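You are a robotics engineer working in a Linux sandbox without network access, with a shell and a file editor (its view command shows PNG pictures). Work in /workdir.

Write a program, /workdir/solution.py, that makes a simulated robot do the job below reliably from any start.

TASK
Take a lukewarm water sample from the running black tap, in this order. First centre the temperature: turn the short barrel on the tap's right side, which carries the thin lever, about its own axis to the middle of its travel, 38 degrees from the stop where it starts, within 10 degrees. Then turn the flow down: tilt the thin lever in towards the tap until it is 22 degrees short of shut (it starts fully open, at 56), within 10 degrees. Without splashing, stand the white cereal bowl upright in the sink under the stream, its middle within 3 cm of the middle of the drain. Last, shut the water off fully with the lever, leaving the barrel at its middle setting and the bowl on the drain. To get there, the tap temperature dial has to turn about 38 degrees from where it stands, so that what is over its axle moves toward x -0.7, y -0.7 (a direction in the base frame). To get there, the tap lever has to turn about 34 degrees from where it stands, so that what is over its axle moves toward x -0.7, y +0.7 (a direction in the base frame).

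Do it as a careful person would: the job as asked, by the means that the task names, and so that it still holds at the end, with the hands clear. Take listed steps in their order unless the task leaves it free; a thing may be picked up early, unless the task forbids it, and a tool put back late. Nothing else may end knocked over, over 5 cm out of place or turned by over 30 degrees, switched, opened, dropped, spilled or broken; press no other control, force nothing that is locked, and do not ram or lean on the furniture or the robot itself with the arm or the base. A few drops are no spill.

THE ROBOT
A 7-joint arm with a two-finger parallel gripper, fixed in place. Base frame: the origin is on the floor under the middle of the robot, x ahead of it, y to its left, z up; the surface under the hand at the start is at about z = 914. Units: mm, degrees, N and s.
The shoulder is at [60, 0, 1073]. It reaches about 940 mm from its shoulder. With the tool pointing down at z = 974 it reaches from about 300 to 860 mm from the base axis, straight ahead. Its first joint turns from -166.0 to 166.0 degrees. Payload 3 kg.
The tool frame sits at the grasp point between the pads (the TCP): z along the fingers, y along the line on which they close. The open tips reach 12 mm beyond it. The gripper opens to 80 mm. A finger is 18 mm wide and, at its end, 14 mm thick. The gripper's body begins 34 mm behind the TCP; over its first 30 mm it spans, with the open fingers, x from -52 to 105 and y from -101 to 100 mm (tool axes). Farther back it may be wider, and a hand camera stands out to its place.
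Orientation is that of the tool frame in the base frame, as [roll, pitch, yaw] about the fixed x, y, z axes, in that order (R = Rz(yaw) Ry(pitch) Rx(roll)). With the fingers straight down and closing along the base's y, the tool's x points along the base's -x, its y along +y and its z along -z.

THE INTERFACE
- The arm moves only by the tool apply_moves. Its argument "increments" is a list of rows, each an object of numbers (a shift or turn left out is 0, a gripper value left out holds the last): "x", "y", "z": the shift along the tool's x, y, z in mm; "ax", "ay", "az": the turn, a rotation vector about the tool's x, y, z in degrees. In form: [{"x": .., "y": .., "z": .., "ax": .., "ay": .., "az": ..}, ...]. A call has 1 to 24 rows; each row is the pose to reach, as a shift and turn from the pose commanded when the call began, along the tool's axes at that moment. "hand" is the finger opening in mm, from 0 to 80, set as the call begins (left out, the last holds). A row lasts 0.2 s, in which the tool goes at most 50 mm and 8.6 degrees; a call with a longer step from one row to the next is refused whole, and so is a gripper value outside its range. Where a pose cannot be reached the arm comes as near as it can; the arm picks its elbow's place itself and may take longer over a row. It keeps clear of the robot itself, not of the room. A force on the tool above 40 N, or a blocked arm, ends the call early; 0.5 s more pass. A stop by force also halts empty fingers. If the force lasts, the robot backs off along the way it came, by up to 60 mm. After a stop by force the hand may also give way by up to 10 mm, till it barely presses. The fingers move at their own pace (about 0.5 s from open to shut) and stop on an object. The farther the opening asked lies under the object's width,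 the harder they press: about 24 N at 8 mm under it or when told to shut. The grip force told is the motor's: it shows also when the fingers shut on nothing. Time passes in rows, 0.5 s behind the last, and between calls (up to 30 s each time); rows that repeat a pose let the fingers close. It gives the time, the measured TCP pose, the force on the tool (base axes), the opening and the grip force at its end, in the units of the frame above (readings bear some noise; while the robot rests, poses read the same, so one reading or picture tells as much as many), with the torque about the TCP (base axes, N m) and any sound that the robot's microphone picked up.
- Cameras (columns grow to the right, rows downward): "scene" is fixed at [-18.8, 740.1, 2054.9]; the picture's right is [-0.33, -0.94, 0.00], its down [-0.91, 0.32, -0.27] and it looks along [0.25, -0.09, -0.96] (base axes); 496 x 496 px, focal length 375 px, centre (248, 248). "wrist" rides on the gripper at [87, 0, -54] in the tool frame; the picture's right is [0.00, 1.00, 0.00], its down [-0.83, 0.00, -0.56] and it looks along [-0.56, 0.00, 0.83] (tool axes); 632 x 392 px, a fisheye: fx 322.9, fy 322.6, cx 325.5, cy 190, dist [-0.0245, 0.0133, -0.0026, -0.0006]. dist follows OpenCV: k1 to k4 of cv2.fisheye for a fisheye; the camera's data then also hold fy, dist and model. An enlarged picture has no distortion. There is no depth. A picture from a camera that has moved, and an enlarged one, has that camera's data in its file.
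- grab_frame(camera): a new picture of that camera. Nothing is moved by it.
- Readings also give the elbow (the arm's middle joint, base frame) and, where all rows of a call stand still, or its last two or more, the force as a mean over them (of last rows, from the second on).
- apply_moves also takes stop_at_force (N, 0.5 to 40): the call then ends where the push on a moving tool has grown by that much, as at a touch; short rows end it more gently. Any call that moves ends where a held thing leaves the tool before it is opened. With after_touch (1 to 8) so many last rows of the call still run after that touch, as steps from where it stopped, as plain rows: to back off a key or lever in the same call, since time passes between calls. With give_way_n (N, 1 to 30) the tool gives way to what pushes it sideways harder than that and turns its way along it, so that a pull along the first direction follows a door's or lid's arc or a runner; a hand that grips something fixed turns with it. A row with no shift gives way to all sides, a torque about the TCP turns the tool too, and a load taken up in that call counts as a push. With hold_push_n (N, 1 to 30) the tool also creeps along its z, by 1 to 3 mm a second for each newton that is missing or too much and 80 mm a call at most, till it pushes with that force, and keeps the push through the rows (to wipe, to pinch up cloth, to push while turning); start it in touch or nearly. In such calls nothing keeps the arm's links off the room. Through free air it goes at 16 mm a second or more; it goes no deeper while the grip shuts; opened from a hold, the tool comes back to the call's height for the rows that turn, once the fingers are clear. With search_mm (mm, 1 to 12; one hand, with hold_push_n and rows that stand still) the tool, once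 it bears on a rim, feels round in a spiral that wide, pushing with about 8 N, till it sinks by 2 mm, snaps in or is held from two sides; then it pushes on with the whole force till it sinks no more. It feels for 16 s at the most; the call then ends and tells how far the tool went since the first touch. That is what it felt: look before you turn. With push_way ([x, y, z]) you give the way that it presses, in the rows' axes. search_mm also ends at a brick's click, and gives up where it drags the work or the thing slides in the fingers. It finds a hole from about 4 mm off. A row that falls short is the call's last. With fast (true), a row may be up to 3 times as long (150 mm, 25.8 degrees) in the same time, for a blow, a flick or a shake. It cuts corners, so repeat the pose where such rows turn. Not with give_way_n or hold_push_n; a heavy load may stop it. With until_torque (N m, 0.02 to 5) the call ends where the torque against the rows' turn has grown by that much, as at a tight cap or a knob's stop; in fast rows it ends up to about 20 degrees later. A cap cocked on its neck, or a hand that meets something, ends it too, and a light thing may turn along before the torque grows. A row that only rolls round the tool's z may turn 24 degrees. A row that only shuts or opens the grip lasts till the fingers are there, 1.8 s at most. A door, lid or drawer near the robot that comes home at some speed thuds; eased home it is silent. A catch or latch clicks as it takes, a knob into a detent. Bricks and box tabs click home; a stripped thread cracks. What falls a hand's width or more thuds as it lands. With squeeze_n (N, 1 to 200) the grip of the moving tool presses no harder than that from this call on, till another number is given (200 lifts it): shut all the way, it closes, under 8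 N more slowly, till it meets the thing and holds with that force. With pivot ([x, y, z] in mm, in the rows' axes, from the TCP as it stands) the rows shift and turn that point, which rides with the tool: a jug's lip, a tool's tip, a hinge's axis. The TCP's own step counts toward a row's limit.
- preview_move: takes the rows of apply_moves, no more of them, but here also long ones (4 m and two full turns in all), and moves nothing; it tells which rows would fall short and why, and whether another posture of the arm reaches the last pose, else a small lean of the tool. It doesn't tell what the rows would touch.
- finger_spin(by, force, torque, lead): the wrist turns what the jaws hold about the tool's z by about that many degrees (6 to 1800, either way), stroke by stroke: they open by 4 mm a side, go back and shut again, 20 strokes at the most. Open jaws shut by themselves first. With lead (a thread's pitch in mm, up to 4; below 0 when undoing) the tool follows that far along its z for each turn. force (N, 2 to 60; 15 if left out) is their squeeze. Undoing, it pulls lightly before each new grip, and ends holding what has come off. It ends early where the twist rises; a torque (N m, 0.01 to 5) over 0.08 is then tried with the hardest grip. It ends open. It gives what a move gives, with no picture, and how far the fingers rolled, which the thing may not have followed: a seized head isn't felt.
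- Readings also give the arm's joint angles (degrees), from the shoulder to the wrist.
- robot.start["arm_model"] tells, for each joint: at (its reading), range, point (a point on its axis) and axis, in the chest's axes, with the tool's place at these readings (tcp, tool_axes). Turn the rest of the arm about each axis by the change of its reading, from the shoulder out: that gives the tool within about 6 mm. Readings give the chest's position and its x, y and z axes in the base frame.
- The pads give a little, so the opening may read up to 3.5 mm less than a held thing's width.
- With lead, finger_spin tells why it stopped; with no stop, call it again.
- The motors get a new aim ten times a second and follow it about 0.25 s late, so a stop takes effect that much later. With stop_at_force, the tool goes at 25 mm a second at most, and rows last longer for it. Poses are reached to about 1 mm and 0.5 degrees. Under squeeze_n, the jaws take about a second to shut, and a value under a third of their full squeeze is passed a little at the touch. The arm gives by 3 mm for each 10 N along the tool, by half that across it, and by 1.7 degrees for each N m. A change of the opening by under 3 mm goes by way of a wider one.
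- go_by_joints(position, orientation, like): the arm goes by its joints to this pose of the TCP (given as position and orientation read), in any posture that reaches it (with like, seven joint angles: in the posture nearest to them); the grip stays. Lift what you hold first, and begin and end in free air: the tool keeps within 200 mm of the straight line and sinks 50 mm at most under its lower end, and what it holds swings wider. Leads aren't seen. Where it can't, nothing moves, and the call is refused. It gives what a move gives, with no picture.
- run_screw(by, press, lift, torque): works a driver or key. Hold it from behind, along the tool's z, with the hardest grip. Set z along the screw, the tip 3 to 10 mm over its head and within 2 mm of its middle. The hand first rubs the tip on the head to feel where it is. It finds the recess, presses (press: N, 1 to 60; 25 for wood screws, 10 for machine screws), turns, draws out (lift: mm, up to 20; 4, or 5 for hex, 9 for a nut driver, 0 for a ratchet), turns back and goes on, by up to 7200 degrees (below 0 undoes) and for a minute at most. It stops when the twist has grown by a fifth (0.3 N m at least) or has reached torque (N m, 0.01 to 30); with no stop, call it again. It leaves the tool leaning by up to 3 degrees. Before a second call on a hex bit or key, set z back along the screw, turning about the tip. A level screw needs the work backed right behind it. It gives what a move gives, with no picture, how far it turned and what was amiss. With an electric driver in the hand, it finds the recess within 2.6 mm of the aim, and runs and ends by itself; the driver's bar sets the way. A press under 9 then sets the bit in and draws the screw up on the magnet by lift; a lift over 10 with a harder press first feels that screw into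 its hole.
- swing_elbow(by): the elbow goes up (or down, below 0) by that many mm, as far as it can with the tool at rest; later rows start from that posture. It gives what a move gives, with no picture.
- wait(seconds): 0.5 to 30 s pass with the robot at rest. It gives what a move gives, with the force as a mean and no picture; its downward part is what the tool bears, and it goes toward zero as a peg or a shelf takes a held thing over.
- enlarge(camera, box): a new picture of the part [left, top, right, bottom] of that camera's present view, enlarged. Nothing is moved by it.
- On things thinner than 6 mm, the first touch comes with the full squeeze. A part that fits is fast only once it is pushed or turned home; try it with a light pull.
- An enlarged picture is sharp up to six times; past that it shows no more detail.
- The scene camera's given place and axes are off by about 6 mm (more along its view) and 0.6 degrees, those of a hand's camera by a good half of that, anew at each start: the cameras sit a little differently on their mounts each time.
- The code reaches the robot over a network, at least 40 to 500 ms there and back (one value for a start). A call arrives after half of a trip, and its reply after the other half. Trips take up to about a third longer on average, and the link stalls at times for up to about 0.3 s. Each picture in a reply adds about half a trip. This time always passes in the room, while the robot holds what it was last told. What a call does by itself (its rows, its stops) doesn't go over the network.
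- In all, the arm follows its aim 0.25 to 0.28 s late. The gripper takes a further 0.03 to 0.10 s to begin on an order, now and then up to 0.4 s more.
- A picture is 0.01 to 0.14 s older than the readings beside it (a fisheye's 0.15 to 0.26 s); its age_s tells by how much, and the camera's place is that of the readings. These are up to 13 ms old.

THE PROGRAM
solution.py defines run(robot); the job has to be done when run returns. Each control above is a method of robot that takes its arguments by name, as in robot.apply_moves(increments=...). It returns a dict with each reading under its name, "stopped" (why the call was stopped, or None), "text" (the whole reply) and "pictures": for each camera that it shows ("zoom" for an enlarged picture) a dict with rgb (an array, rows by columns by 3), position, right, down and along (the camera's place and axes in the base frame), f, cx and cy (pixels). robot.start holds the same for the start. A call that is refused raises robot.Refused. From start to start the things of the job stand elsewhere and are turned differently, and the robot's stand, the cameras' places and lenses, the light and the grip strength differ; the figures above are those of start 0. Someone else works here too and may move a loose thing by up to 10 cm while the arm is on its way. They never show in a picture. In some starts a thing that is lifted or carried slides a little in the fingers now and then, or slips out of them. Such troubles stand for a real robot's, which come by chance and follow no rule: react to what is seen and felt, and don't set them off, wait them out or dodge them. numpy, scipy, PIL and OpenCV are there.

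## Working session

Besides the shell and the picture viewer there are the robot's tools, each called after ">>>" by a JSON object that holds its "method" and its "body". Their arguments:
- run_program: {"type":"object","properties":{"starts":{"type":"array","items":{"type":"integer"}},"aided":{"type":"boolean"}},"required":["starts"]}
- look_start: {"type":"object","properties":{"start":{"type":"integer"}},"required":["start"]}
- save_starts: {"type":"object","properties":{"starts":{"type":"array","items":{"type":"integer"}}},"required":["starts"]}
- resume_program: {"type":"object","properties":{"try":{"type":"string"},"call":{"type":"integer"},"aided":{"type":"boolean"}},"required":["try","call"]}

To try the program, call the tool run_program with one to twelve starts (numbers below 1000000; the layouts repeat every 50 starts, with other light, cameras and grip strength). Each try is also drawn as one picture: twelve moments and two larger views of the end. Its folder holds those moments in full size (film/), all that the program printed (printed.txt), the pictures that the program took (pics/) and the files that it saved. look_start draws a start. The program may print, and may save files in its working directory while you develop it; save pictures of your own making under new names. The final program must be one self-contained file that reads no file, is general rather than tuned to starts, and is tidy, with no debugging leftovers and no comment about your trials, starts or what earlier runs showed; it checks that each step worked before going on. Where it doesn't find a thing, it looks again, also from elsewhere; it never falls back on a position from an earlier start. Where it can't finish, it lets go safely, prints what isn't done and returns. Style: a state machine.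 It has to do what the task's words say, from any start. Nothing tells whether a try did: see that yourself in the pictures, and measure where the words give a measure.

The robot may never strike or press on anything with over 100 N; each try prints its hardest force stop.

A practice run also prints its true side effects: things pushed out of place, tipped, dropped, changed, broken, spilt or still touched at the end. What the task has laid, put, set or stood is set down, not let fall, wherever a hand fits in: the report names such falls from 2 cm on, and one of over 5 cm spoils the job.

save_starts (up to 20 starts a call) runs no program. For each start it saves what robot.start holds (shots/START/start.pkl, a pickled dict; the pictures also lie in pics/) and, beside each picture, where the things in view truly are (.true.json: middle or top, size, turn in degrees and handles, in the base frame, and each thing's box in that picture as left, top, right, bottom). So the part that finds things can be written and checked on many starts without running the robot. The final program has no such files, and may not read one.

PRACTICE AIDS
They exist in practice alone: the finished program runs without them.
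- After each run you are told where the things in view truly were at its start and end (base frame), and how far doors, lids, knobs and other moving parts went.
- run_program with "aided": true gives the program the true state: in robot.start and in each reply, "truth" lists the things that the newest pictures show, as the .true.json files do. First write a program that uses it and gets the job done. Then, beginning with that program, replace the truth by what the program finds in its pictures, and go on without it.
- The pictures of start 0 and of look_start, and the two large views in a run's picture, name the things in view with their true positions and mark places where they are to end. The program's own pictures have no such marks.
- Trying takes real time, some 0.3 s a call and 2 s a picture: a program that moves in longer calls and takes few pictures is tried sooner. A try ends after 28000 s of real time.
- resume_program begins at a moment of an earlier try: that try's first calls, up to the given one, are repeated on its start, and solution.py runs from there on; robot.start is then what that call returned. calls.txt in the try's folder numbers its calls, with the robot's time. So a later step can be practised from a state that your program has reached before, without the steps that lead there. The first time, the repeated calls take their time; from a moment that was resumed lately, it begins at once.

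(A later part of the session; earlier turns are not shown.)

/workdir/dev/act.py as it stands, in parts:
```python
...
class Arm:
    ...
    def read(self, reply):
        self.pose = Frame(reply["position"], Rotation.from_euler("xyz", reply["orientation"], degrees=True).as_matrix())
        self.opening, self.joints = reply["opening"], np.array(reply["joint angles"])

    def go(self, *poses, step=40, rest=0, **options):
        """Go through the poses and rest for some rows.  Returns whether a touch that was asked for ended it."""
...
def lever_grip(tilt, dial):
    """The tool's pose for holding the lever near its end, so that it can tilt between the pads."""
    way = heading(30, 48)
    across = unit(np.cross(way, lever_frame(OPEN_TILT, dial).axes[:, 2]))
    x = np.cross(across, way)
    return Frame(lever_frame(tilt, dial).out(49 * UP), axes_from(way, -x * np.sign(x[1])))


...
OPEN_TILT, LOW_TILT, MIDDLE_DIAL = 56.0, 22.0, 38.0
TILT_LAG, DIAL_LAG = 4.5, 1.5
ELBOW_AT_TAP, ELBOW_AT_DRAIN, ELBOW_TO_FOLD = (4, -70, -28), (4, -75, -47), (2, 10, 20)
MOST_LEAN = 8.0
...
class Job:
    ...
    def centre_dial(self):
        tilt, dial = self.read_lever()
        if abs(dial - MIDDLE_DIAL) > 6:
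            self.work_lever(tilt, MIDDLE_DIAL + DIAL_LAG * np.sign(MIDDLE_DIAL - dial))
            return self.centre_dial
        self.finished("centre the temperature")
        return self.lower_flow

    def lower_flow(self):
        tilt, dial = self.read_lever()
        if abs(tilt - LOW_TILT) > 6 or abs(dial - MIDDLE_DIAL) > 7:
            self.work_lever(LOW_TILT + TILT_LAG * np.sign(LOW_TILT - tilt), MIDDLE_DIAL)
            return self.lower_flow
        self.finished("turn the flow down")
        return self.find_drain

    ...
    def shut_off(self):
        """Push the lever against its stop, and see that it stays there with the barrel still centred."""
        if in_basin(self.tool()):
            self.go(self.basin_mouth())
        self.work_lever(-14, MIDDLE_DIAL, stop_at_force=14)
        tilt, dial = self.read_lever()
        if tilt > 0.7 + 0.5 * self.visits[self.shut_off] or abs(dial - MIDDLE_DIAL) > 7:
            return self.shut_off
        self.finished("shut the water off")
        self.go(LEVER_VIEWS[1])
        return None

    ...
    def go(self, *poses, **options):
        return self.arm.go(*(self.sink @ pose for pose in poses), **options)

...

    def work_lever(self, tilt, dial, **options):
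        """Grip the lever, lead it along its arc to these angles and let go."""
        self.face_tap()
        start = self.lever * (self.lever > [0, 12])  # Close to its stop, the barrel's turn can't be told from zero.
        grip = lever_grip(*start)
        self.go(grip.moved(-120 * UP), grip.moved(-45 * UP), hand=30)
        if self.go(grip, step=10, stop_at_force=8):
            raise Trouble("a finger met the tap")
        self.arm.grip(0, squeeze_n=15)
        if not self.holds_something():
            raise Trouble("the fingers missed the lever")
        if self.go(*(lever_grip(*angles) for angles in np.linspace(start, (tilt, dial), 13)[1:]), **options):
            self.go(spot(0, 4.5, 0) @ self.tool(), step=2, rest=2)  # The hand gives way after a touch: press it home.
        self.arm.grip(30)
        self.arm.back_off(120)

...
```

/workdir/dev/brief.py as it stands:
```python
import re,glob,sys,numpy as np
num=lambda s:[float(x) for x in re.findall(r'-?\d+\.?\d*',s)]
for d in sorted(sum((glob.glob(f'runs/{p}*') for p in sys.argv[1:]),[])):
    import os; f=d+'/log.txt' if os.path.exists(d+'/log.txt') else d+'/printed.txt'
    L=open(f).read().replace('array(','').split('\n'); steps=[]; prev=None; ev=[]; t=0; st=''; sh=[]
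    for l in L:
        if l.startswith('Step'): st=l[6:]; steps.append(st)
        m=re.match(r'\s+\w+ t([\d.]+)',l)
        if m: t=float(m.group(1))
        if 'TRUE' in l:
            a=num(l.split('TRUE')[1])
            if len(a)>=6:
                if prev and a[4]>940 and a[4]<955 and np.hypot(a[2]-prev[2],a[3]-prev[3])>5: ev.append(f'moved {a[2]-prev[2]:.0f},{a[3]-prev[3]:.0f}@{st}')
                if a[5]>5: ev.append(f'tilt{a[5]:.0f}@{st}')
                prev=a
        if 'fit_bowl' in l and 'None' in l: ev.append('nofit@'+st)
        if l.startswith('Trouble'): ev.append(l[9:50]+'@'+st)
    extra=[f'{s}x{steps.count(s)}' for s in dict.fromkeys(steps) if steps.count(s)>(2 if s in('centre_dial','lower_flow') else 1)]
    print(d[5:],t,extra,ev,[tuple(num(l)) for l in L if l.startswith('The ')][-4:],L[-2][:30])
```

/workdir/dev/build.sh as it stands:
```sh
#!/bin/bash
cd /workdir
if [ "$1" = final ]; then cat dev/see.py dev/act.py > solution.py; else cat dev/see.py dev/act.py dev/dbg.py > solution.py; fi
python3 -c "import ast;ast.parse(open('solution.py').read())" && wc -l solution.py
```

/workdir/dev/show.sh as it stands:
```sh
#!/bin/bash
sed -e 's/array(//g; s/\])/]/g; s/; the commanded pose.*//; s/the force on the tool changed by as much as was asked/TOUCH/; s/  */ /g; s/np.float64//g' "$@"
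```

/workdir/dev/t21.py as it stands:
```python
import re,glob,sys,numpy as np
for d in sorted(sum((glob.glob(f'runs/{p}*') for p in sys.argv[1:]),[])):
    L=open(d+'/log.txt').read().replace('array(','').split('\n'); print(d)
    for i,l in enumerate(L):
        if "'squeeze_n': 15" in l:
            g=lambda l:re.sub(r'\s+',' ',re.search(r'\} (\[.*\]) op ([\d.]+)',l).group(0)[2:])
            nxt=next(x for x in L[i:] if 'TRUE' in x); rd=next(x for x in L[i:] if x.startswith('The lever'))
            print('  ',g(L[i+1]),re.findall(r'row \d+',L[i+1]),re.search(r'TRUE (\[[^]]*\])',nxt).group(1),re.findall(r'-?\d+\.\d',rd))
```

>>> {"method": "run_program", "body": {"starts": [116,119,125,104,108,113,121,122,123,124,126,128], "aided": true}}

```text
start 116: the program ran to its end; ended at 149 s after 68 calls; force stops 0; side effects: none; picture: runs/021_start116/film.png
truly, at the start (base frame, mm): tap temperature dial middle [705.0, 585.0, 975.0], turned to 0.0 degrees (shut 0.0, open 75.0); tap lever middle [705.0, 555.0, 1003.0], turned to 56.0 degrees (shut 0.0, open 56.0); cereal bowl middle [353.0, 134.0, 948.0], turned -103.0 degrees; sink top [440.0, 650.0, 695.0], turned -90.0 degrees; flip lid middle [648.0, 155.0, 1085.0], turned to 112.0 degrees (shut 0.0, open 125.0); dish soap bottle middle [632.0, 155.0, 992.0], turned -90.0 degrees; sprayer trigger middle [681.0, 331.0, 1032.0], slid to -0.0 (shut 0.0, open 5.0); side sprayer middle [718.0, 339.0, 999.0], turned -90.0 degrees
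truly, at the end (base frame, mm): tap temperature dial middle [705.0, 585.0, 975.0], turned to 35.3 degrees (shut 0.0, open 75.0); tap lever middle [680.0, 583.0, 1010.0], turned to 0.0 degrees (shut 0.0, open 56.0); cereal bowl middle [543.0, 648.0, 719.0], turned -50.0 degrees; sink top [440.0, 650.0, 695.0], turned -90.0 degrees; sprayer trigger middle [681.0, 331.0, 1032.0], slid to -0.0 (shut 0.0, open 5.0); side sprayer middle [718.0, 339.0, 999.0], turned -90.0 degrees; flip lid middle [648.0, 155.0, 1085.0], turned to 112.0 degrees (shut 0.0, open 125.0); dish soap bottle middle [632.0, 155.0, 992.0], turned -90.0 degrees; hand-written notice middle [780.0, 628.0, 1157.0], turned -90.0 degrees
truly, parts that move: tap temperature dial turns from 0 (shut) to 75 (open) degrees: 0 at the start, 0 to 39.5 on the way, 35.3 at the end; tap lever turns from 0 (shut) to 56 (open) degrees: 56 at the start, 0 to 56 on the way, 0 at the end; flip lid turns from 0 (shut) to 125 (open) degrees: 112 at the start, 112 to 112 on the way, 112 at the end; sprayer trigger slides from 0 (shut) to 5 (open) mm: -0 at the start, -0 to -0 on the way, -0 at the end; soap pump slides from 0 (shut) to 14 (open) mm: -0 at the start, -0 to -0 on the way, -0 at the end; sash window slides from 0 (shut) to 380 (open) mm: -0 at the start, -0 to -0 on the way, -0 at the end
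shut_off Done.

start 119: the program ran to its end; ended at 129 s after 68 calls; force stops 0; side effects: none; picture: runs/021_start119/film.png
truly, at the start (base frame, mm): tap temperature dial middle [755.0, 485.0, 975.0], turned to 0.0 degrees (shut 0.0, open 75.0); tap lever middle [755.0, 455.0, 1003.0], turned to 56.0 degrees (shut 0.0, open 56.0); cereal bowl middle [454.0, 72.0, 948.0], turned 9.0 degrees; sink top [490.0, 550.0, 695.0], turned -90.0 degrees; sprayer trigger middle [731.0, 231.0, 1032.0], slid to -0.0 (shut 0.0, open 5.0); dish soap bottle middle [600.0, 18.0, 992.0], turned -90.0 degrees
truly, at the end (base frame, mm): tap temperature dial middle [755.0, 485.0, 975.0], turned to 37.1 degrees (shut 0.0, open 75.0); tap lever middle [729.0, 483.0, 1009.0], turned to -0.0 degrees (shut 0.0, open 56.0); cereal bowl middle [592.0, 548.0, 719.0], turned 47.0 degrees; sink top [490.0, 550.0, 695.0], turned -90.0 degrees; sprayer trigger middle [731.0, 231.0, 1032.0], slid to -0.0 (shut 0.0, open 5.0); side sprayer middle [768.0, 239.0, 999.0], turned -90.0 degrees; dish soap bottle middle [600.0, 18.0, 992.0], turned -90.0 degrees; hand-written notice middle [830.0, 528.0, 1157.0], turned -90.0 degrees
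truly, parts that move: tap temperature dial turns from 0 (shut) to 75 (open) degrees: 0 at the start, 0 to 39.4 on the way, 37.1 at the end; tap lever turns from 0 (shut) to 56 (open) degrees: 56 at the start, -0 to 56 on the way, -0 at the end; sprayer trigger slides from 0 (shut) to 5 (open) mm: -0 at the start, -0 to -0 on the way, -0 at the end; flip lid turns from 0 (shut) to 125 (open) degrees: 112 at the start, 112 to 112 on the way, 112 at the end; soap pump slides from 0 (shut) to 14 (open) mm: -0 at the start, -0 to -0 on the way, -0 at the end; sash window slides from 0 (shut) to 380 (open) mm: -0 at the start, -0 to -0 on the way, -0 at the end
shut_off Done.

start 125: the program ran to its end; ended at 155 s after 79 calls; force stops 0; side effects: none; picture: runs/021_start125/film.png
truly, at the start (base frame, mm): tap temperature dial middle [403.0, 806.0, 975.0], turned to 0.0 degrees (shut 0.0, open 75.0); tap lever middle [424.0, 785.0, 1003.0], turned to 56.0 degrees (shut 0.0, open 56.0); cereal bowl middle [629.0, 122.0, 948.0], turned 34.0 degrees; sink top [170.0, 665.0, 695.0], turned -45.0 degrees
truly, at the end (base frame, mm): tap temperature dial middle [403.0, 806.0, 975.0], turned to 35.0 degrees (shut 0.0, open 75.0); tap lever middle [387.0, 787.0, 1010.0], turned to -0.0 degrees (shut 0.0, open 56.0); cereal bowl middle [244.0, 736.0, 719.0], turned 17.0 degrees; sink top [170.0, 665.0, 695.0], turned -45.0 degrees; sprayer trigger middle [566.0, 610.0, 1032.0], slid to -0.0 (shut 0.0, open 5.0); side sprayer middle [586.0, 641.0, 999.0], turned -45.0 degrees; hand-written notice middle [425.0, 890.0, 1157.0], turned -45.0 degrees; dish soap bottle middle [730.0, 473.0, 992.0], turned -45.0 degrees
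truly, parts that move: tap temperature dial turns from 0 (shut) to 75 (open) degrees: 0 at the start, 0 to 35.7 on the way, 35 at the end; tap lever turns from 0 (shut) to 56 (open) degrees: 56 at the start, 0 to 56 on the way, -0 at the end; sprayer trigger slides from 0 (shut) to 5 (open) mm: -0 at the start, -0 to -0 on the way, -0 at the end; soap pump slides from 0 (shut) to 14 (open) mm: -0 at the start, -0 to -0 on the way, -0 at the end; flip lid turns from 0 (shut) to 125 (open) degrees: 112 at the start, 112 to 112 on the way, 112 at the end; sash window slides from 0 (shut) to 380 (open) mm: -0 at the start, -0 to -0 on the way, -0 at the end
shut_off Done.

start 104: the program ran to its end; ended at 134 s after 68 calls; force stops 0; side effects: none; picture: runs/021_start104/film.png
truly, at the start (base frame, mm): tap temperature dial middle [948.0, -120.0, 975.0], turned to 0.0 degrees (shut 0.0, open 75.0); tap lever middle [926.0, -142.0, 1003.0], turned to 56.0 degrees (shut 0.0, open 56.0); cereal bowl middle [342.0, -218.0, 948.0], turned 53.0 degrees; sink top [806.0, 113.0, 695.0], turned -135.0 degrees; flip lid middle [636.0, -352.0, 1085.0], turned to 112.0 degrees (shut 0.0, open 125.0)
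truly, at the end (base frame, mm): tap temperature dial middle [948.0, -120.0, 975.0], turned to 35.0 degrees (shut 0.0, open 75.0); tap lever middle [929.0, -104.0, 1010.0], turned to 0.0 degrees (shut 0.0, open 56.0); cereal bowl middle [878.0, 39.0, 719.0], turned 104.0 degrees; sink top [806.0, 113.0, 695.0], turned -135.0 degrees; sprayer trigger middle [751.0, -283.0, 1032.0], slid to -0.0 (shut 0.0, open 5.0); side sprayer middle [782.0, -303.0, 999.0], turned -135.0 degrees; flip lid middle [636.0, -352.0, 1085.0], turned to 112.0 degrees (shut 0.0, open 125.0); dish soap bottle middle [624.0, -341.0, 992.0], turned -135.0 degrees; hand-written notice middle [1031.0, -142.0, 1157.0], turned -135.0 degrees
truly, parts that move: tap temperature dial turns from 0 (shut) to 75 (open) degrees: 0 at the start, 0 to 37.8 on the way, 35 at the end; tap lever turns from 0 (shut) to 56 (open) degrees: 56 at the start, -0 to 56 on the way, 0 at the end; flip lid turns from 0 (shut) to 125 (open) degrees: 112 at the start, 112 to 112 on the way, 112 at the end; sprayer trigger slides from 0 (shut) to 5 (open) mm: -0 at the start, -0 to -0 on the way, -0 at the end; soap pump slides from 0 (shut) to 14 (open) mm: -0 at the start, -0 to -0 on the way, -0 at the end; sash window slides from 0 (shut) to 380 (open) mm: -0 at the start, -0 to -0 on the way, -0 at the end
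shut_off Done.

start 108: the program ran to its end; ended at 155 s after 67 calls; force stops 0; side effects: none; picture: runs/021_start108/film.png
truly, at the start (base frame, mm): tap temperature dial middle [755.0, 535.0, 975.0], turned to 0.0 degrees (shut 0.0, open 75.0); tap lever middle [755.0, 505.0, 1003.0], turned to 56.0 degrees (shut 0.0, open 56.0); cereal bowl middle [552.0, 42.0, 948.0], turned -96.0 degrees; sink top [490.0, 600.0, 695.0], turned -90.0 degrees; sprayer trigger middle [731.0, 281.0, 1032.0], slid to -0.0 (shut 0.0, open 5.0); side sprayer middle [768.0, 289.0, 999.0], turned -90.0 degrees
truly, at the end (base frame, mm): tap temperature dial middle [755.0, 535.0, 975.0], turned to 33.1 degrees (shut 0.0, open 75.0); tap lever middle [732.0, 533.0, 1011.0], turned to -0.0 degrees (shut 0.0, open 56.0); cereal bowl middle [592.0, 597.0, 719.0], turned -96.0 degrees; sink top [490.0, 600.0, 695.0], turned -90.0 degrees; sprayer trigger middle [731.0, 281.0, 1032.0], slid to -0.0 (shut 0.0, open 5.0); side sprayer middle [768.0, 289.0, 999.0], turned -90.0 degrees; hand-written notice middle [830.0, 578.0, 1157.0], turned -90.0 degrees; dish soap bottle middle [721.0, 68.0, 992.0], turned -90.0 degrees; flip lid middle [737.0, 68.0, 1085.0], turned to 112.0 degrees (shut 0.0, open 125.0)
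truly, parts that move: tap temperature dial turns from 0 (shut) to 75 (open) degrees: 0 at the start, 0 to 37.5 on the way, 33.1 at the end; tap lever turns from 0 (shut) to 56 (open) degrees: 56 at the start, -0 to 56 on the way, -0 at the end; sprayer trigger slides from 0 (shut) to 5 (open) mm: -0 at the start, -0 to -0 on the way, -0 at the end; soap pump slides from 0 (shut) to 14 (open) mm: -0 at the start, -0 to -0 on the way, -0 at the end; flip lid turns from 0 (shut) to 125 (open) degrees: 112 at the start, 112 to 112 on the way, 112 at the end; sash window slides from 0 (shut) to 380 (open) mm: -0 at the start, -0 to -0 on the way, -0 at the end
shut_off Done.

start 113: the program ran to its end; ended at 147 s after 68 calls; force stops 0; side effects: none; picture: runs/021_start113/film.png
truly, at the start (base frame, mm): tap temperature dial middle [948.0, -120.0, 975.0], turned to 0.0 degrees (shut 0.0, open 75.0); tap lever middle [926.0, -141.0, 1003.0], turned to 56.0 degrees (shut 0.0, open 56.0); cereal bowl middle [378.0, -267.0, 948.0], turned -36.0 degrees; sink top [806.0, 113.0, 695.0], turned -135.0 degrees; flip lid middle [522.0, -355.0, 1085.0], turned to 112.0 degrees (shut 0.0, open 125.0); dish soap bottle middle [511.0, -344.0, 992.0], turned -135.0 degrees
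truly, at the end (base frame, mm): tap temperature dial middle [948.0, -120.0, 975.0], turned to 37.1 degrees (shut 0.0, open 75.0); tap lever middle [928.0, -103.0, 1009.0], turned to -0.0 degrees (shut 0.0, open 56.0); cereal bowl middle [877.0, 39.0, 719.0], turned 2.0 degrees; sink top [806.0, 113.0, 695.0], turned -135.0 degrees; sprayer trigger middle [751.0, -283.0, 1032.0], slid to -0.0 (shut 0.0, open 5.0); side sprayer middle [782.0, -303.0, 999.0], turned -135.0 degrees; flip lid middle [522.0, -355.0, 1085.0], turned to 112.0 degrees (shut 0.0, open 125.0); dish soap bottle middle [511.0, -344.0, 992.0], turned -135.0 degrees; hand-written notice middle [1031.0, -142.0, 1157.0], turned -135.0 degrees
truly, parts that move: tap temperature dial turns from 0 (shut) to 75 (open) degrees: 0 at the start, 0 to 39.4 on the way, 37.1 at the end; tap lever turns from 0 (shut) to 56 (open) degrees: 56 at the start, 0 to 56 on the way, -0 at the end; flip lid turns from 0 (shut) to 125 (open) degrees: 112 at the start, 112 to 112 on the way, 112 at the end; sprayer trigger slides from 0 (shut) to 5 (open) mm: -0 at the start, -0 to -0 on the way, -0 at the end; soap pump slides from 0 (shut) to 14 (open) mm: -0 at the start, -0 to -0 on the way, -0 at the end; sash window slides from 0 (shut) to 380 (open) mm: -0 at the start, -0 to -0 on the way, -0 at the end
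shut_off Done.

start 121: the program ran to its end; ended at 152 s after 69 calls; force stops 0; side effects: none; picture: runs/021_start121/film.png
truly, at the start (base frame, mm): tap temperature dial middle [755.0, 535.0, 975.0], turned to 0.0 degrees (shut 0.0, open 75.0); tap lever middle [755.0, 505.0, 1003.0], turned to 56.0 degrees (shut 0.0, open 56.0); cereal bowl middle [423.0, -129.0, 948.0], turned -176.0 degrees; sink top [490.0, 600.0, 695.0], turned -90.0 degrees
truly, at the end (base frame, mm): tap temperature dial middle [755.0, 535.0, 975.0], turned to 37.9 degrees (shut 0.0, open 75.0); tap lever middle [729.0, 533.0, 1009.0], turned to 0.0 degrees (shut 0.0, open 56.0); cereal bowl middle [592.0, 598.0, 719.0], turned -103.0 degrees; sink top [490.0, 600.0, 695.0], turned -90.0 degrees; sprayer trigger middle [731.0, 281.0, 1032.0], slid to -0.0 (shut 0.0, open 5.0); side sprayer middle [768.0, 289.0, 999.0], turned -90.0 degrees; hand-written notice middle [830.0, 578.0, 1157.0], turned -90.0 degrees; dish soap bottle middle [718.0, 68.0, 992.0], turned -90.0 degrees; flip lid middle [734.0, 68.0, 1085.0], turned to 112.0 degrees (shut 0.0, open 125.0)
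truly, parts that move: tap temperature dial turns from 0 (shut) to 75 (open) degrees: 0 at the start, 0 to 40.5 on the way, 37.9 at the end; tap lever turns from 0 (shut) to 56 (open) degrees: 56 at the start, -0 to 56 on the way, 0 at the end; sprayer trigger slides from 0 (shut) to 5 (open) mm: -0 at the start, -0 to -0 on the way, -0 at the end; soap pump slides from 0 (shut) to 14 (open) mm: -0 at the start, -0 to -0 on the way, -0 at the end; flip lid turns from 0 (shut) to 125 (open) degrees: 112 at the start, 112 to 112 on the way, 112 at the end; sash window slides from 0 (shut) to 380 (open) mm: -0 at the start, -0 to -0 on the way, -0 at the end
shut_off Done.

start 122: the program ran to its end; ended at 129 s after 68 calls; force stops 0; side effects: none; picture: runs/021_start122/film.png
truly, at the start (base frame, mm): tap temperature dial middle [805.0, 435.0, 975.0], turned to 0.0 degrees (shut 0.0, open 75.0); tap lever middle [805.0, 405.0, 1003.0], turned to 56.0 degrees (shut 0.0, open 56.0); cereal bowl middle [449.0, -50.0, 948.0], turned -82.0 degrees; sink top [540.0, 500.0, 695.0], turned -90.0 degrees
truly, at the end (base frame, mm): tap temperature dial middle [805.0, 435.0, 975.0], turned to 37.9 degrees (shut 0.0, open 75.0); tap lever middle [779.0, 433.0, 1009.0], turned to 0.0 degrees (shut 0.0, open 56.0); cereal bowl middle [643.0, 498.0, 719.0], turned -36.0 degrees; sink top [540.0, 500.0, 695.0], turned -90.0 degrees; sprayer trigger middle [781.0, 181.0, 1032.0], slid to -0.0 (shut 0.0, open 5.0); side sprayer middle [817.0, 189.0, 999.0], turned -90.0 degrees; hand-written notice middle [880.0, 479.0, 1157.0], turned -90.0 degrees; dish soap bottle middle [801.0, -32.0, 992.0], turned -90.0 degrees; flip lid middle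 [817.0, -32.0, 1085.0], turned to 112.0 degrees (shut 0.0, open 125.0)
truly, parts that move: tap temperature dial turns from 0 (shut) to 75 (open) degrees: 0 at the start, 0 to 39.9 on the way, 37.9 at the end; tap lever turns from 0 (shut) to 56 (open) degrees: 56 at the start, -0 to 56 on the way, 0 at the end; sprayer trigger slides from 0 (shut) to 5 (open) mm: -0 at the start, -0 to -0 on the way, -0 at the end; soap pump slides from 0 (shut) to 14 (open) mm: -0 at the start, -0 to -0 on the way, -0 at the end; flip lid turns from 0 (shut) to 125 (open) degrees: 112 at the start, 112 to 112 on the way, 112 at the end; sash window slides from 0 (shut) to 380 (open) mm: -0 at the start, -0 to -0 on the way, -0 at the end
shut_off Done.

start 123: the program ran to its end; ended at 138 s after 68 calls; force stops 0; side effects: none; picture: runs/021_start123/film.png
truly, at the start (base frame, mm): tap temperature dial middle [805.0, 435.0, 975.0], turned to 0.0 degrees (shut 0.0, open 75.0); tap lever middle [805.0, 405.0, 1003.0], turned to 56.0 degrees (shut 0.0, open 56.0); cereal bowl middle [424.0, -145.0, 948.0], turned -81.0 degrees; sink top [540.0, 500.0, 695.0], turned -90.0 degrees
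truly, at the end (base frame, mm): tap temperature dial middle [805.0, 435.0, 975.0], turned to 36.9 degrees (shut 0.0, open 75.0); tap lever middle [779.0, 433.0, 1009.0], turned to -0.0 degrees (shut 0.0, open 56.0); cereal bowl middle [643.0, 498.0, 719.0], turned -18.0 degrees; sink top [540.0, 500.0, 695.0], turned -90.0 degrees; sprayer trigger middle [781.0, 181.0, 1032.0], slid to -0.0 (shut 0.0, open 5.0); side sprayer middle [818.0, 189.0, 999.0], turned -90.0 degrees; flip lid middle [716.0, -32.0, 1085.0], turned to 112.0 degrees (shut 0.0, open 125.0); dish soap bottle middle [700.0, -32.0, 992.0], turned -90.0 degrees; hand-written notice middle [880.0, 478.0, 1157.0], turned -90.0 degrees
truly, parts that move: tap temperature dial turns from 0 (shut) to 75 (open) degrees: 0 at the start, 0 to 37.3 on the way, 36.9 at the end; tap lever turns from 0 (shut) to 56 (open) degrees: 56 at the start, -0 to 56 on the way, -0 at the end; sprayer trigger slides from 0 (shut) to 5 (open) mm: -0 at the start, -0 to -0 on the way, -0 at the end; flip lid turns from 0 (shut) to 125 (open) degrees: 112 at the start, 112 to 112 on the way, 112 at the end; soap pump slides from 0 (shut) to 14 (open) mm: -0 at the start, -0 to -0 on the way, -0 at the end; sash window slides from 0 (shut) to 380 (open) mm: -0 at the start, -0 to -0 on the way, -0 at the end
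shut_off Done.

start 124: the program ran to its end; ended at 140 s after 68 calls; force stops 0; side effects: none; picture: runs/021_start124/film.png
truly, at the start (base frame, mm): tap temperature dial middle [705.0, 585.0, 975.0], turned to 0.0 degrees (shut 0.0, open 75.0); tap lever middle [705.0, 555.0, 1003.0], turned to 56.0 degrees (shut 0.0, open 56.0); cereal bowl middle [430.0, 106.0, 948.0], turned 3.0 degrees; sink top [440.0, 650.0, 695.0], turned -90.0 degrees; flip lid middle [714.0, 118.0, 1085.0], turned to 112.0 degrees (shut 0.0, open 125.0); dish soap bottle middle [698.0, 118.0, 992.0], turned -90.0 degrees; arrow card middle [685.0, 62.0, 1402.0], turned 180.0 degrees; vase middle [729.0, 137.0, 1442.0], turned -94.0 degrees; sprayer trigger middle [681.0, 331.0, 1032.0], slid to -0.0 (shut 0.0, open 5.0); side sprayer middle [718.0, 339.0, 999.0], turned -90.0 degrees; enamel mug middle [650.0, -350.0, 954.0], turned -130.0 degrees
truly, at the end (base frame, mm): tap temperature dial middle [705.0, 585.0, 975.0], turned to 36.7 degrees (shut 0.0, open 75.0); tap lever middle [679.0, 583.0, 1009.0], turned to 0.0 degrees (shut 0.0, open 56.0); cereal bowl middle [542.0, 648.0, 719.0], turned 42.0 degrees; sink top [440.0, 650.0, 695.0], turned -90.0 degrees; sprayer trigger middle [681.0, 331.0, 1032.0], slid to -0.0 (shut 0.0, open 5.0); side sprayer middle [718.0, 339.0, 999.0], turned -90.0 degrees; hand-written notice middle [780.0, 628.0, 1157.0], turned -90.0 degrees; dish soap bottle middle [698.0, 118.0, 992.0], turned -90.0 degrees; flip lid middle [714.0, 118.0, 1085.0], turned to 112.0 degrees (shut 0.0, open 125.0)
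truly, parts that move: tap temperature dial turns from 0 (shut) to 75 (open) degrees: 0 at the start, 0 to 39.1 on the way, 36.7 at the end; tap lever turns from 0 (shut) to 56 (open) degrees: 56 at the start, -0 to 56 on the way, 0 at the end; flip lid turns from 0 (shut) to 125 (open) degrees: 112 at the start, 112 to 112 on the way, 112 at the end; sprayer trigger slides from 0 (shut) to 5 (open) mm: -0 at the start, -0 to -0 on the way, -0 at the end; soap pump slides from 0 (shut) to 14 (open) mm: -0 at the start, -0 to -0 on the way, -0 at the end; sash window slides from 0 (shut) to 380 (open) mm: -0 at the start, -0 to -0 on the way, -0 at the end
shut_off Done.

start 126: the program ran to its end; ended at 162 s after 67 calls; force stops 0; side effects: none; picture: runs/021_start126/film.png
truly, at the start (base frame, mm): tap temperature dial middle [805.0, 435.0, 975.0], turned to 0.0 degrees (shut 0.0, open 75.0); tap lever middle [805.0, 405.0, 1003.0], turned to 56.0 degrees (shut 0.0, open 56.0); cereal bowl middle [475.0, -206.0, 948.0], turned 170.0 degrees; sink top [540.0, 500.0, 695.0], turned -90.0 degrees; flip lid middle [748.0, 0.0, 1085.0], turned to 112.0 degrees (shut 0.0, open 125.0); sprayer trigger middle [781.0, 181.0, 1032.0], slid to -0.0 (shut 0.0, open 5.0)
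truly, at the end (base frame, mm): tap temperature dial middle [805.0, 435.0, 975.0], turned to 36.9 degrees (shut 0.0, open 75.0); tap lever middle [779.0, 433.0, 1009.0], turned to 0.0 degrees (shut 0.0, open 56.0); cereal bowl middle [642.0, 498.0, 719.0], turned -157.0 degrees; sink top [540.0, 500.0, 695.0], turned -90.0 degrees; sprayer trigger middle [781.0, 181.0, 1032.0], slid to -0.0 (shut 0.0, open 5.0); side sprayer middle [817.0, 189.0, 999.0], turned -90.0 degrees; flip lid middle [748.0, 0.0, 1085.0], turned to 112.0 degrees (shut 0.0, open 125.0); dish soap bottle middle [732.0, 0.0, 992.0], turned -90.0 degrees; hand-written notice middle [880.0, 479.0, 1157.0], turned -90.0 degrees
truly, parts that move: tap temperature dial turns from 0 (shut) to 75 (open) degrees: 0 at the start, 0 to 39.3 on the way, 36.9 at the end; tap lever turns from 0 (shut) to 56 (open) degrees: 56 at the start, -0 to 56 on the way, 0 at the end; flip lid turns from 0 (shut) to 125 (open) degrees: 112 at the start, 112 to 112 on the way, 112 at the end; sprayer trigger slides from 0 (shut) to 5 (open) mm: -0 at the start, -0 to -0 on the way, -0 at the end; soap pump slides from 0 (shut) to 14 (open) mm: -0 at the start, -0 to -0 on the way, -0 at the end; sash window slides from 0 (shut) to 380 (open) mm: -0 at the start, -0 to -0 on the way, -0 at the end
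shut_off Done.

start 128: the program ran to its end; ended at 136 s after 70 calls; force stops 0; side effects: none; picture: runs/021_start128/film.png
truly, at the start (base frame, mm): tap temperature dial middle [755.0, 535.0, 975.0], turned to 0.0 degrees (shut 0.0, open 75.0); tap lever middle [755.0, 505.0, 1003.0], turned to 56.0 degrees (shut 0.0, open 56.0); cereal bowl middle [481.0, 57.0, 948.0], turned -10.0 degrees; sink top [490.0, 600.0, 695.0], turned -90.0 degrees
truly, at the end (base frame, mm): tap temperature dial middle [755.0, 535.0, 975.0], turned to 36.1 degrees (shut 0.0, open 75.0); tap lever middle [730.0, 533.0, 1010.0], turned to 0.0 degrees (shut 0.0, open 56.0); cereal bowl middle [593.0, 598.0, 719.0], turned 17.0 degrees; sink top [490.0, 600.0, 695.0], turned -90.0 degrees; sprayer trigger middle [731.0, 281.0, 1032.0], slid to -0.0 (shut 0.0, open 5.0); side sprayer middle [767.0, 289.0, 999.0], turned -90.0 degrees; hand-written notice middle [830.0, 579.0, 1157.0], turned -90.0 degrees
truly, parts that move: tap temperature dial turns from 0 (shut) to 75 (open) degrees: 0 at the start, 0 to 38.2 on the way, 36.1 at the end; tap lever turns from 0 (shut) to 56 (open) degrees: 56 at the start, -0 to 56 on the way, 0 at the end; sprayer trigger slides from 0 (shut) to 5 (open) mm: -0 at the start, -0 to -0 on the way, -0 at the end; soap pump slides from 0 (shut) to 14 (open) mm: -0 at the start, -0 to -0 on the way, -0 at the end; sash window slides from 0 (shut) to 380 (open) mm: -0 at the start, -0 to -0 on the way, -0 at the end; flip lid turns from 0 (shut) to 125 (open) degrees: 112 at the start, 112 to 112 on the way, 112 at the end
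shut_off Done.
```

```bash
cd /workdir; sed -i "s/ev.append(f'moved {a\[2\]-prev\[2\]:.0f},{a\[3\]-prev\[3\]:.0f}@{st}')/ev+=[f'moved {a[2]-prev[2]:.0f},{a[3]-prev[3]:.0f}@{st}']*('bowl' in st)/" dev/brief.py; python3 dev/brief.py 021; dev/show.sh runs/021_start108/log.txt | tail -12 | cut -c1-150 | head -7; python3 dev/t21.py 021_start108 021_start125 021_start104 021_start116; grep -h -A1 "force': 14" runs/021*/log.txt | grep "{}" | sed 's/  */ /g' | cut -c1-90
```

```text
021_start104 134.0 [] [] [(57.1, 35.6), (19.8, 34.4), (0.0, 2.0), (0.1, 34.1)] Done.
021_start108 154.3 [] [] [(56.7, 35.8), (22.2, 37.1), (2.0, 1.0), (0.1, 32.6)] Done.
021_start113 147.2 [] [] [(56.0, 39.0), (21.0, 37.5), (1.0, 2.0), (0.1, 36.7)] Done.
021_start116 148.4 [] [] [(56.5, 38.3), (20.4, 36.6), (1.0, 3.0), (0.3, 35.0)] Done.
021_start119 128.6 [] [] [(56.0, 38.5), (20.9, 37.8), (0.0, 1.0), (-0.2, 36.4)] Done.
021_start121 152.2 [] [] [(55.4, 39.9), (23.7, 37.8), (1.0, 1.0), (-0.5, 37.8)] Done.
021_start122 129.0 [] [] [(56.0, 38.8), (21.5, 37.9), (2.0, 2.0), (-0.1, 37.0)] Done.
021_start123 137.5 [] [] [(56.2, 37.1), (20.5, 35.7), (2.0, 1.0), (-0.0, 36.7)] Done.
021_start124 139.4 [] [] [(56.4, 38.7), (20.9, 37.2), (0.0, 0.0), (0.1, 36.3)] Done.
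021_start125 155.0 ['shut_offx2'] [] [(25.7, 34.4), (1.0, 2.0), (1.6, 35.0), (-0.0, 34.8)] Done.
021_start126 161.7 [] [] [(56.7, 38.0), (22.2, 35.2), (2.0, 1.0), (0.1, 36.4)] Done.
021_start128 135.9 [] [] [(56.6, 36.7), (21.2, 35.7), (1.0, 2.0), (0.5, 36.3)] Done.
 mv t133.9 13 {'hand': 30} [ -58.9 -100.6 1051.2] F [-0.3 0.2 0.7] T [1. 1. 1.] op 29.9 q [20, 36, 21, 87, -44, 21, -28] 
 mv t136.6 5 {'stop_at_force': 8} [ -31.9 -87.1 1018. ] F [1.1 0. 0.5] T [-1. 2. 0.] op 29.9 q [22, 44, 20, 79, -45, 21, -29] 
 mv t139.7 4 {'hand': 0, 'squeeze_n': 15} [ -32.4 -87.3 1017. ] F [-3.6 -1.5 -0.6] T [-5.2 25. 3. ] op 11.4 q [22, 44, 21, 78, -44, 22, -30] 
 mv t143.0 12 {'stop_at_force': 14} [ -32.1 -60. 1021. ] F [-2.1 -6.5 -2.7] T [-2.1 9. -2. ] op 11.5 q [25, 47, 20, 72, -44, 25, -28] 
 mv t146.3 3 {'hand': 30} [ -32.2 -59.6 1020.1] F [-0.4 -0.1 0.9] T [-0. 2. 1.] op 30.2 q [25, 47, 20, 72, -44, 25, -28] 
 mv t148.2 4 {} [-103.8 -97. 1109.6] F [ 0.6 -0.3 0.1] T [-2. -1. -2.] op 30.2 q [20, 26, 24, 94, -40, 24, -27] 
 mv t151.7 13 {'hand': 80} [-199.9 -139.7 1048.9] F [ 0.3 0.3 -0.1] T [-1. -0. 1.] op 79.8 q [32, 13, 11, 115, -38, 24, 52] 
runs/021_start104
   [ -23.9 -109.3 1003.1] F [-1.4 -3.7 -0.1] T [-24.1 2.6 12. ] op 11.2 [] [56.0, 37.8] ['57.0', '35.6']
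   [ -33.8 -83.9 1018.6] F [-1.9 -6.5 -4.1] T [-19.3 21.7 3. ] op 11.3 [] [19.5, 35.6] ['19.8', '34.4']
   [ -35.6 -66.6 1020.1] F [-5.4 -2.5 -2.8] T [ 4. 21.3 0. ] op 11.3 ['row 12'] [0.0, 35.0] ['0.1', '34.1']
runs/021_start108
   [ -23.7 -108.4 1004. ] F [-2.8 -0.8 2.5] T [-18.1 8.8 14. ] op 11.4 [] [56.0, 37.2] ['56.7', '35.7']
   [ -34.5 -84.7 1017.9] F [-1.6 -5.5 -0.4] T [-12.1 10.9 2. ] op 11.2 [] [21.8, 37.5] ['22.2', '37.1']
   [ -32.1 -60. 1021. ] F [-2.1 -6.5 -2.7] T [-2.1 9. -2. ] op 11.5 [] [-0.0, 33.1] ['0.1', '32.6']
runs/021_start116
   [ -24.4 -108.1 1002.8] F [-1.4 1.5 -0.3] T [-13. 0.9 6. ] op 11.2 [] [56.0, 39.5] ['56.6', '38.2']
   [ -33.4 -86.5 1016.6] F [-1.5 -4.9 -1.1] T [-11. 6.9 -5. ] op 11.4 [] [20.1, 37.4] ['20.4', '36.6']
   [ -34.4 -66.1 1020.7] F [-3.8 -1.2 -2.1] T [-5.1 18. 5. ] op 11.4 ['row 11'] [0.0, 35.3] ['0.3', '35.0']
runs/021_start125
   [ -23.6 -107.8 1005.1] F [-4.4 -3. 0.4] T [-26.2 11.9 14. ] op 11.7 [] [56.0, 35.7] ['56.4', '34.9']
   [ -33.4 -84.7 1019.9] F [-2.1 -5. -2.3] T [-19.2 21.9 2. ] op 11.3 [] [25.6, 34.7] ['25.7', '34.4']
   [ -34.1 -58.4 1020.9] F [ 0.8 -5.4 1.4] T [-2.1 2.1 0. ] op 10.6 [] [1.7, 35.3] ['1.6', '35.0']
   [ -34.6 -63.8 1020.5] F [-2. 2. 0.5] T [ 4.2 17. 0. ] op 11.3 ['row 12'] [-0.0, 35.0] ['-0.0', '34.8']
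 mv t125.4 5 {} [ -34.5 -66.4 1021.2] F [ -6.1 -11.4 -4.2] T [-3.8 30.4 -6. ] op 11.6 q [-
 mv t137.3 5 {} [ -35. -67.3 1020.5] F [ -4.5 -10.1 -0.9] T [-5.1 21.9 -1. ] op 11.0 q [-1
 mv t138.1 5 {} [ -33.5 -65.9 1021. ] F [ -6.9 -12.4 -0.7] T [-8.2 34. -4. ] op 12.0 q [28
 mv t120.2 5 {} [ -35.2 -66.4 1020.6] F [-3.6 -9.6 0.7] T [-3.1 17. 0. ] op 11.4 q [20, 39
 mv t142.4 5 {} [ -35.1 -63.6 1021.5] F [-5. -9.9 2.4] T [-1. 16. -1.] op 11.2 q [24, 46, 
 mv t120.9 5 {} [ -35.2 -67.4 1020.7] F [-1.1 -9.9 -1.3] T [2. 6. 4.] op 11.4 q [14, 42, 2
 mv t128.8 5 {} [ -35.8 -65.6 1020.4] F [-3.3 -7.4 -3.1] T [-6.1 16. -4. ] op 10.9 q [16, 
 mv t129.7 5 {} [ -34.8 -64.9 1020.7] F [-4.9 -9.9 -2. ] T [-0.2 22. 3. ] op 11.2 q [34, 4
 mv t146.5 5 {} [ -34.3 -63.7 1020.6] F [-5.1 -5.9 0.3] T [ 0.6 24.8 -6. ] op 11.3 q [37, 
 mv t151.1 5 {} [ -35.2 -66. 1019. ] F [-5.5 -8.2 0.6] T [-3.2 25. -3. ] op 11.2 q [20, 42
 mv t126.8 5 {} [ -35. -66.8 1020.6] F [-4.8 -8.5 -1.4] T [-2.3 27. -3. ] op 11.4 q [22, 4
```

```bash
cd /workdir; python3 - <<'EOF'
s=open('dev/act.py').read()
s=s.replace("TILT_LAG, DIAL_LAG = 4.5, 1.5\n","TILT_LAG, DIAL_LAG = 4.0, 1.5\n")
s=s.replace("self.work_lever(tilt, MIDDLE_DIAL + DIAL_LAG * np.sign(MIDDLE_DIAL - dial))","self.work_lever(tilt)")
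s=s.replace("np.sign(LOW_TILT - tilt), MIDDLE_DIAL)","np.sign(LOW_TILT - tilt))").replace("self.work_lever(-14, MIDDLE_DIAL, stop","self.work_lever(-14, stop")
s=s.replace("def work_lever(self, tilt, dial, **options):","def work_lever(self, tilt, **options):").replace("lead it along its arc to these angles and let go","lead it along its arc to this tilt and the barrel's middle, and let go")
s=s.replace("""        if self.go(*(lever_grip(*angles) for angles in np.linspace(start, (tilt, dial), 13)[1:]), **options):
""","""        arc = np.linspace(start, (tilt, MIDDLE_DIAL + DIAL_LAG), 13)[1:]
        if self.go(*(lever_grip(*angles) for angles in arc), **options):
""")
s=s.replace("squeeze_n=15","squeeze_n=24")
open('dev/act.py','w').write(s)
EOF
sed -i "s/\"'squeeze_n': 15\" in l/re.search(\"'squeeze_n': [12].\\\\\\\\}\",l)/" dev/t21.py; grep squeeze dev/t21.py; dev/build.sh; echo 'Job.find_drain = lambda s: s.shut_off' >> solution.py; grep -h "'hand': 0" runs/021*/log.txt | head -3 | cut -c1-140
```

```text
        if re.search("'squeeze_n': [12].\\}",l):
1002 solution.py
    mv t33.3 4 {'hand': 0, 'squeeze_n': 15} [   0.5 -108.6 1011.7] F [-0.1 -0.  -0.5] T [-5.   0.7  6. ] op 11.3 q [-24, 52, 21, 67, -38, 25
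    mv t56.2 4 {'hand': 0, 'squeeze_n': 15} [ -22.8 -107.9 1003.1] F [-1.4 -0.3 -1.9] T [-9.3  7.7  3. ] op 11.2 q [-19, 47, 12, 75, -32, 20
    mv t86.4 4 {'hand': 0, 'squeeze_n': 200} [-392.9 -508.4  967.1] F [1.1 0.2 0.5] T [6.3 7.8 4. ] op 11.2 q [-16, -24, -3, 160, -24, 54, 1
```

>>> {"method": "run_program", "body": {"starts": [125,108,104,66], "aided": true}}

```text
start 125: the program ran to its end; ended at 90 s after 42 calls; force stops 0; side effects: none; picture: runs/022_start125/film.png
truly, at the start (base frame, mm): tap temperature dial middle [403.0, 806.0, 975.0], turned to 0.0 degrees (shut 0.0, open 75.0); tap lever middle [424.0, 785.0, 1003.0], turned to 56.0 degrees (shut 0.0, open 56.0); cereal bowl middle [629.0, 122.0, 948.0], turned 34.0 degrees; sink top [170.0, 665.0, 695.0], turned -45.0 degrees
truly, at the end (base frame, mm): tap temperature dial middle [403.0, 806.0, 975.0], turned to 36.7 degrees (shut 0.0, open 75.0); tap lever middle [386.0, 787.0, 1009.0], turned to -0.0 degrees (shut 0.0, open 56.0); cereal bowl middle [629.0, 122.0, 948.0], turned 34.0 degrees; sink top [170.0, 665.0, 695.0], turned -45.0 degrees; sprayer trigger middle [566.0, 610.0, 1032.0], slid to -0.0 (shut 0.0, open 5.0); side sprayer middle [586.0, 641.0, 999.0], turned -45.0 degrees; hand-written notice middle [425.0, 890.0, 1157.0], turned -45.0 degrees; dish soap bottle middle [730.0, 473.0, 992.0], turned -45.0 degrees
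truly, parts that move: tap temperature dial turns from 0 (shut) to 75 (open) degrees: 0 at the start, 0 to 37 on the way, 36.7 at the end; tap lever turns from 0 (shut) to 56 (open) degrees: 56 at the start, 0 to 56 on the way, -0 at the end; sprayer trigger slides from 0 (shut) to 5 (open) mm: -0 at the start, -0 to -0 on the way, -0 at the end; soap pump slides from 0 (shut) to 14 (open) mm: -0 at the start, -0 to -0 on the way, -0 at the end; flip lid turns from 0 (shut) to 125 (open) degrees: 112 at the start, 112 to 112 on the way, 112 at the end; sash window slides from 0 (shut) to 380 (open) mm: -0 at the start, -0 to -0 on the way, -0 at the end
shut_off Done.

start 108: the program ran to its end; ended at 100 s after 41 calls; force stops 0; side effects: none; picture: runs/022_start108/film.png
truly, at the start (base frame, mm): tap temperature dial middle [755.0, 535.0, 975.0], turned to 0.0 degrees (shut 0.0, open 75.0); tap lever middle [755.0, 505.0, 1003.0], turned to 56.0 degrees (shut 0.0, open 56.0); cereal bowl middle [552.0, 42.0, 948.0], turned -96.0 degrees; sink top [490.0, 600.0, 695.0], turned -90.0 degrees; sprayer trigger middle [731.0, 281.0, 1032.0], slid to -0.0 (shut 0.0, open 5.0); side sprayer middle [768.0, 289.0, 999.0], turned -90.0 degrees
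truly, at the end (base frame, mm): tap temperature dial middle [755.0, 535.0, 975.0], turned to 37.0 degrees (shut 0.0, open 75.0); tap lever middle [729.0, 533.0, 1009.0], turned to 0.0 degrees (shut 0.0, open 56.0); cereal bowl middle [552.0, 42.0, 948.0], turned -96.0 degrees; sink top [490.0, 600.0, 695.0], turned -90.0 degrees; sprayer trigger middle [731.0, 281.0, 1032.0], slid to -0.0 (shut 0.0, open 5.0); side sprayer middle [768.0, 289.0, 999.0], turned -90.0 degrees; hand-written notice middle [830.0, 578.0, 1157.0], turned -90.0 degrees; dish soap bottle middle [721.0, 68.0, 992.0], turned -90.0 degrees; flip lid middle [737.0, 68.0, 1085.0], turned to 112.0 degrees (shut 0.0, open 125.0)
truly, parts that move: tap temperature dial turns from 0 (shut) to 75 (open) degrees: 0 at the start, 0 to 38 on the way, 37 at the end; tap lever turns from 0 (shut) to 56 (open) degrees: 56 at the start, -0 to 56 on the way, 0 at the end; sprayer trigger slides from 0 (shut) to 5 (open) mm: -0 at the start, -0 to -0 on the way, -0 at the end; soap pump slides from 0 (shut) to 14 (open) mm: -0 at the start, -0 to -0 on the way, -0 at the end; flip lid turns from 0 (shut) to 125 (open) degrees: 112 at the start, 112 to 112 on the way, 112 at the end; sash window slides from 0 (shut) to 380 (open) mm: -0 at the start, -0 to -0 on the way, -0 at the end
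shut_off Done.

start 104: the program ran to its end; ended at 90 s after 41 calls; force stops 0; side effects: none; picture: runs/022_start104/film.png
truly, at the start (base frame, mm): tap temperature dial middle [948.0, -120.0, 975.0], turned to 0.0 degrees (shut 0.0, open 75.0); tap lever middle [926.0, -142.0, 1003.0], turned to 56.0 degrees (shut 0.0, open 56.0); cereal bowl middle [342.0, -218.0, 948.0], turned 53.0 degrees; sink top [806.0, 113.0, 695.0], turned -135.0 degrees; flip lid middle [636.0, -352.0, 1085.0], turned to 112.0 degrees (shut 0.0, open 125.0)
truly, at the end (base frame, mm): tap temperature dial middle [948.0, -120.0, 975.0], turned to 36.3 degrees (shut 0.0, open 75.0); tap lever middle [928.0, -104.0, 1010.0], turned to -0.0 degrees (shut 0.0, open 56.0); cereal bowl middle [342.0, -218.0, 948.0], turned 53.0 degrees; sink top [806.0, 113.0, 695.0], turned -135.0 degrees; sprayer trigger middle [751.0, -283.0, 1032.0], slid to -0.0 (shut 0.0, open 5.0); side sprayer middle [782.0, -303.0, 999.0], turned -135.0 degrees; flip lid middle [636.0, -352.0, 1085.0], turned to 112.0 degrees (shut 0.0, open 125.0); dish soap bottle middle [624.0, -341.0, 992.0], turned -135.0 degrees; hand-written notice middle [1031.0, -142.0, 1157.0], turned -135.0 degrees
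truly, parts that move: tap temperature dial turns from 0 (shut) to 75 (open) degrees: 0 at the start, 0 to 37.6 on the way, 36.3 at the end; tap lever turns from 0 (shut) to 56 (open) degrees: 56 at the start, -0 to 56 on the way, -0 at the end; flip lid turns from 0 (shut) to 125 (open) degrees: 112 at the start, 112 to 112 on the way, 112 at the end; sprayer trigger slides from 0 (shut) to 5 (open) mm: -0 at the start, -0 to -0 on the way, -0 at the end; soap pump slides from 0 (shut) to 14 (open) mm: -0 at the start, -0 to -0 on the way, -0 at the end; sash window slides from 0 (shut) to 380 (open) mm: -0 at the start, -0 to -0 on the way, -0 at the end
shut_off Done.

start 66: the program ran to its end; ended at 84 s after 41 calls; force stops 0; side effects: none; picture: runs/022_start66/film.png
truly, at the start (base frame, mm): tap temperature dial middle [705.0, 585.0, 975.0], turned to 0.0 degrees (shut 0.0, open 75.0); tap lever middle [705.0, 555.0, 1003.0], turned to 56.0 degrees (shut 0.0, open 56.0); cereal bowl middle [353.0, 134.0, 948.0], turned -103.0 degrees; sink top [440.0, 650.0, 695.0], turned -90.0 degrees; flip lid middle [648.0, 155.0, 1085.0], turned to 112.0 degrees (shut 0.0, open 125.0); dish soap bottle middle [632.0, 155.0, 992.0], turned -90.0 degrees; sprayer trigger middle [681.0, 331.0, 1032.0], slid to -0.0 (shut 0.0, open 5.0); side sprayer middle [717.0, 339.0, 999.0], turned -90.0 degrees
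truly, at the end (base frame, mm): tap temperature dial middle [705.0, 585.0, 975.0], turned to 37.2 degrees (shut 0.0, open 75.0); tap lever middle [679.0, 583.0, 1009.0], turned to -0.0 degrees (shut 0.0, open 56.0); cereal bowl middle [353.0, 134.0, 948.0], turned -103.0 degrees; sink top [440.0, 650.0, 695.0], turned -90.0 degrees; sprayer trigger middle [681.0, 331.0, 1032.0], slid to -0.0 (shut 0.0, open 5.0); side sprayer middle [717.0, 339.0, 999.0], turned -90.0 degrees; flip lid middle [648.0, 155.0, 1085.0], turned to 112.0 degrees (shut 0.0, open 125.0); dish soap bottle middle [632.0, 155.0, 992.0], turned -90.0 degrees; hand-written notice middle [780.0, 629.0, 1157.0], turned -90.0 degrees
truly, parts that move: tap temperature dial turns from 0 (shut) to 75 (open) degrees: 0 at the start, 0 to 40.1 on the way, 37.2 at the end; tap lever turns from 0 (shut) to 56 (open) degrees: 56 at the start, -0 to 56 on the way, -0 at the end; flip lid turns from 0 (shut) to 125 (open) degrees: 112 at the start, 112 to 112 on the way, 112 at the end; sprayer trigger slides from 0 (shut) to 5 (open) mm: -0 at the start, -0 to -0 on the way, -0 at the end; soap pump slides from 0 (shut) to 14 (open) mm: -0 at the start, -0 to -0 on the way, -0 at the end; sash window slides from 0 (shut) to 380 (open) mm: -0 at the start, -0 to -0 on the way, -0 at the end
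shut_off Done.
```

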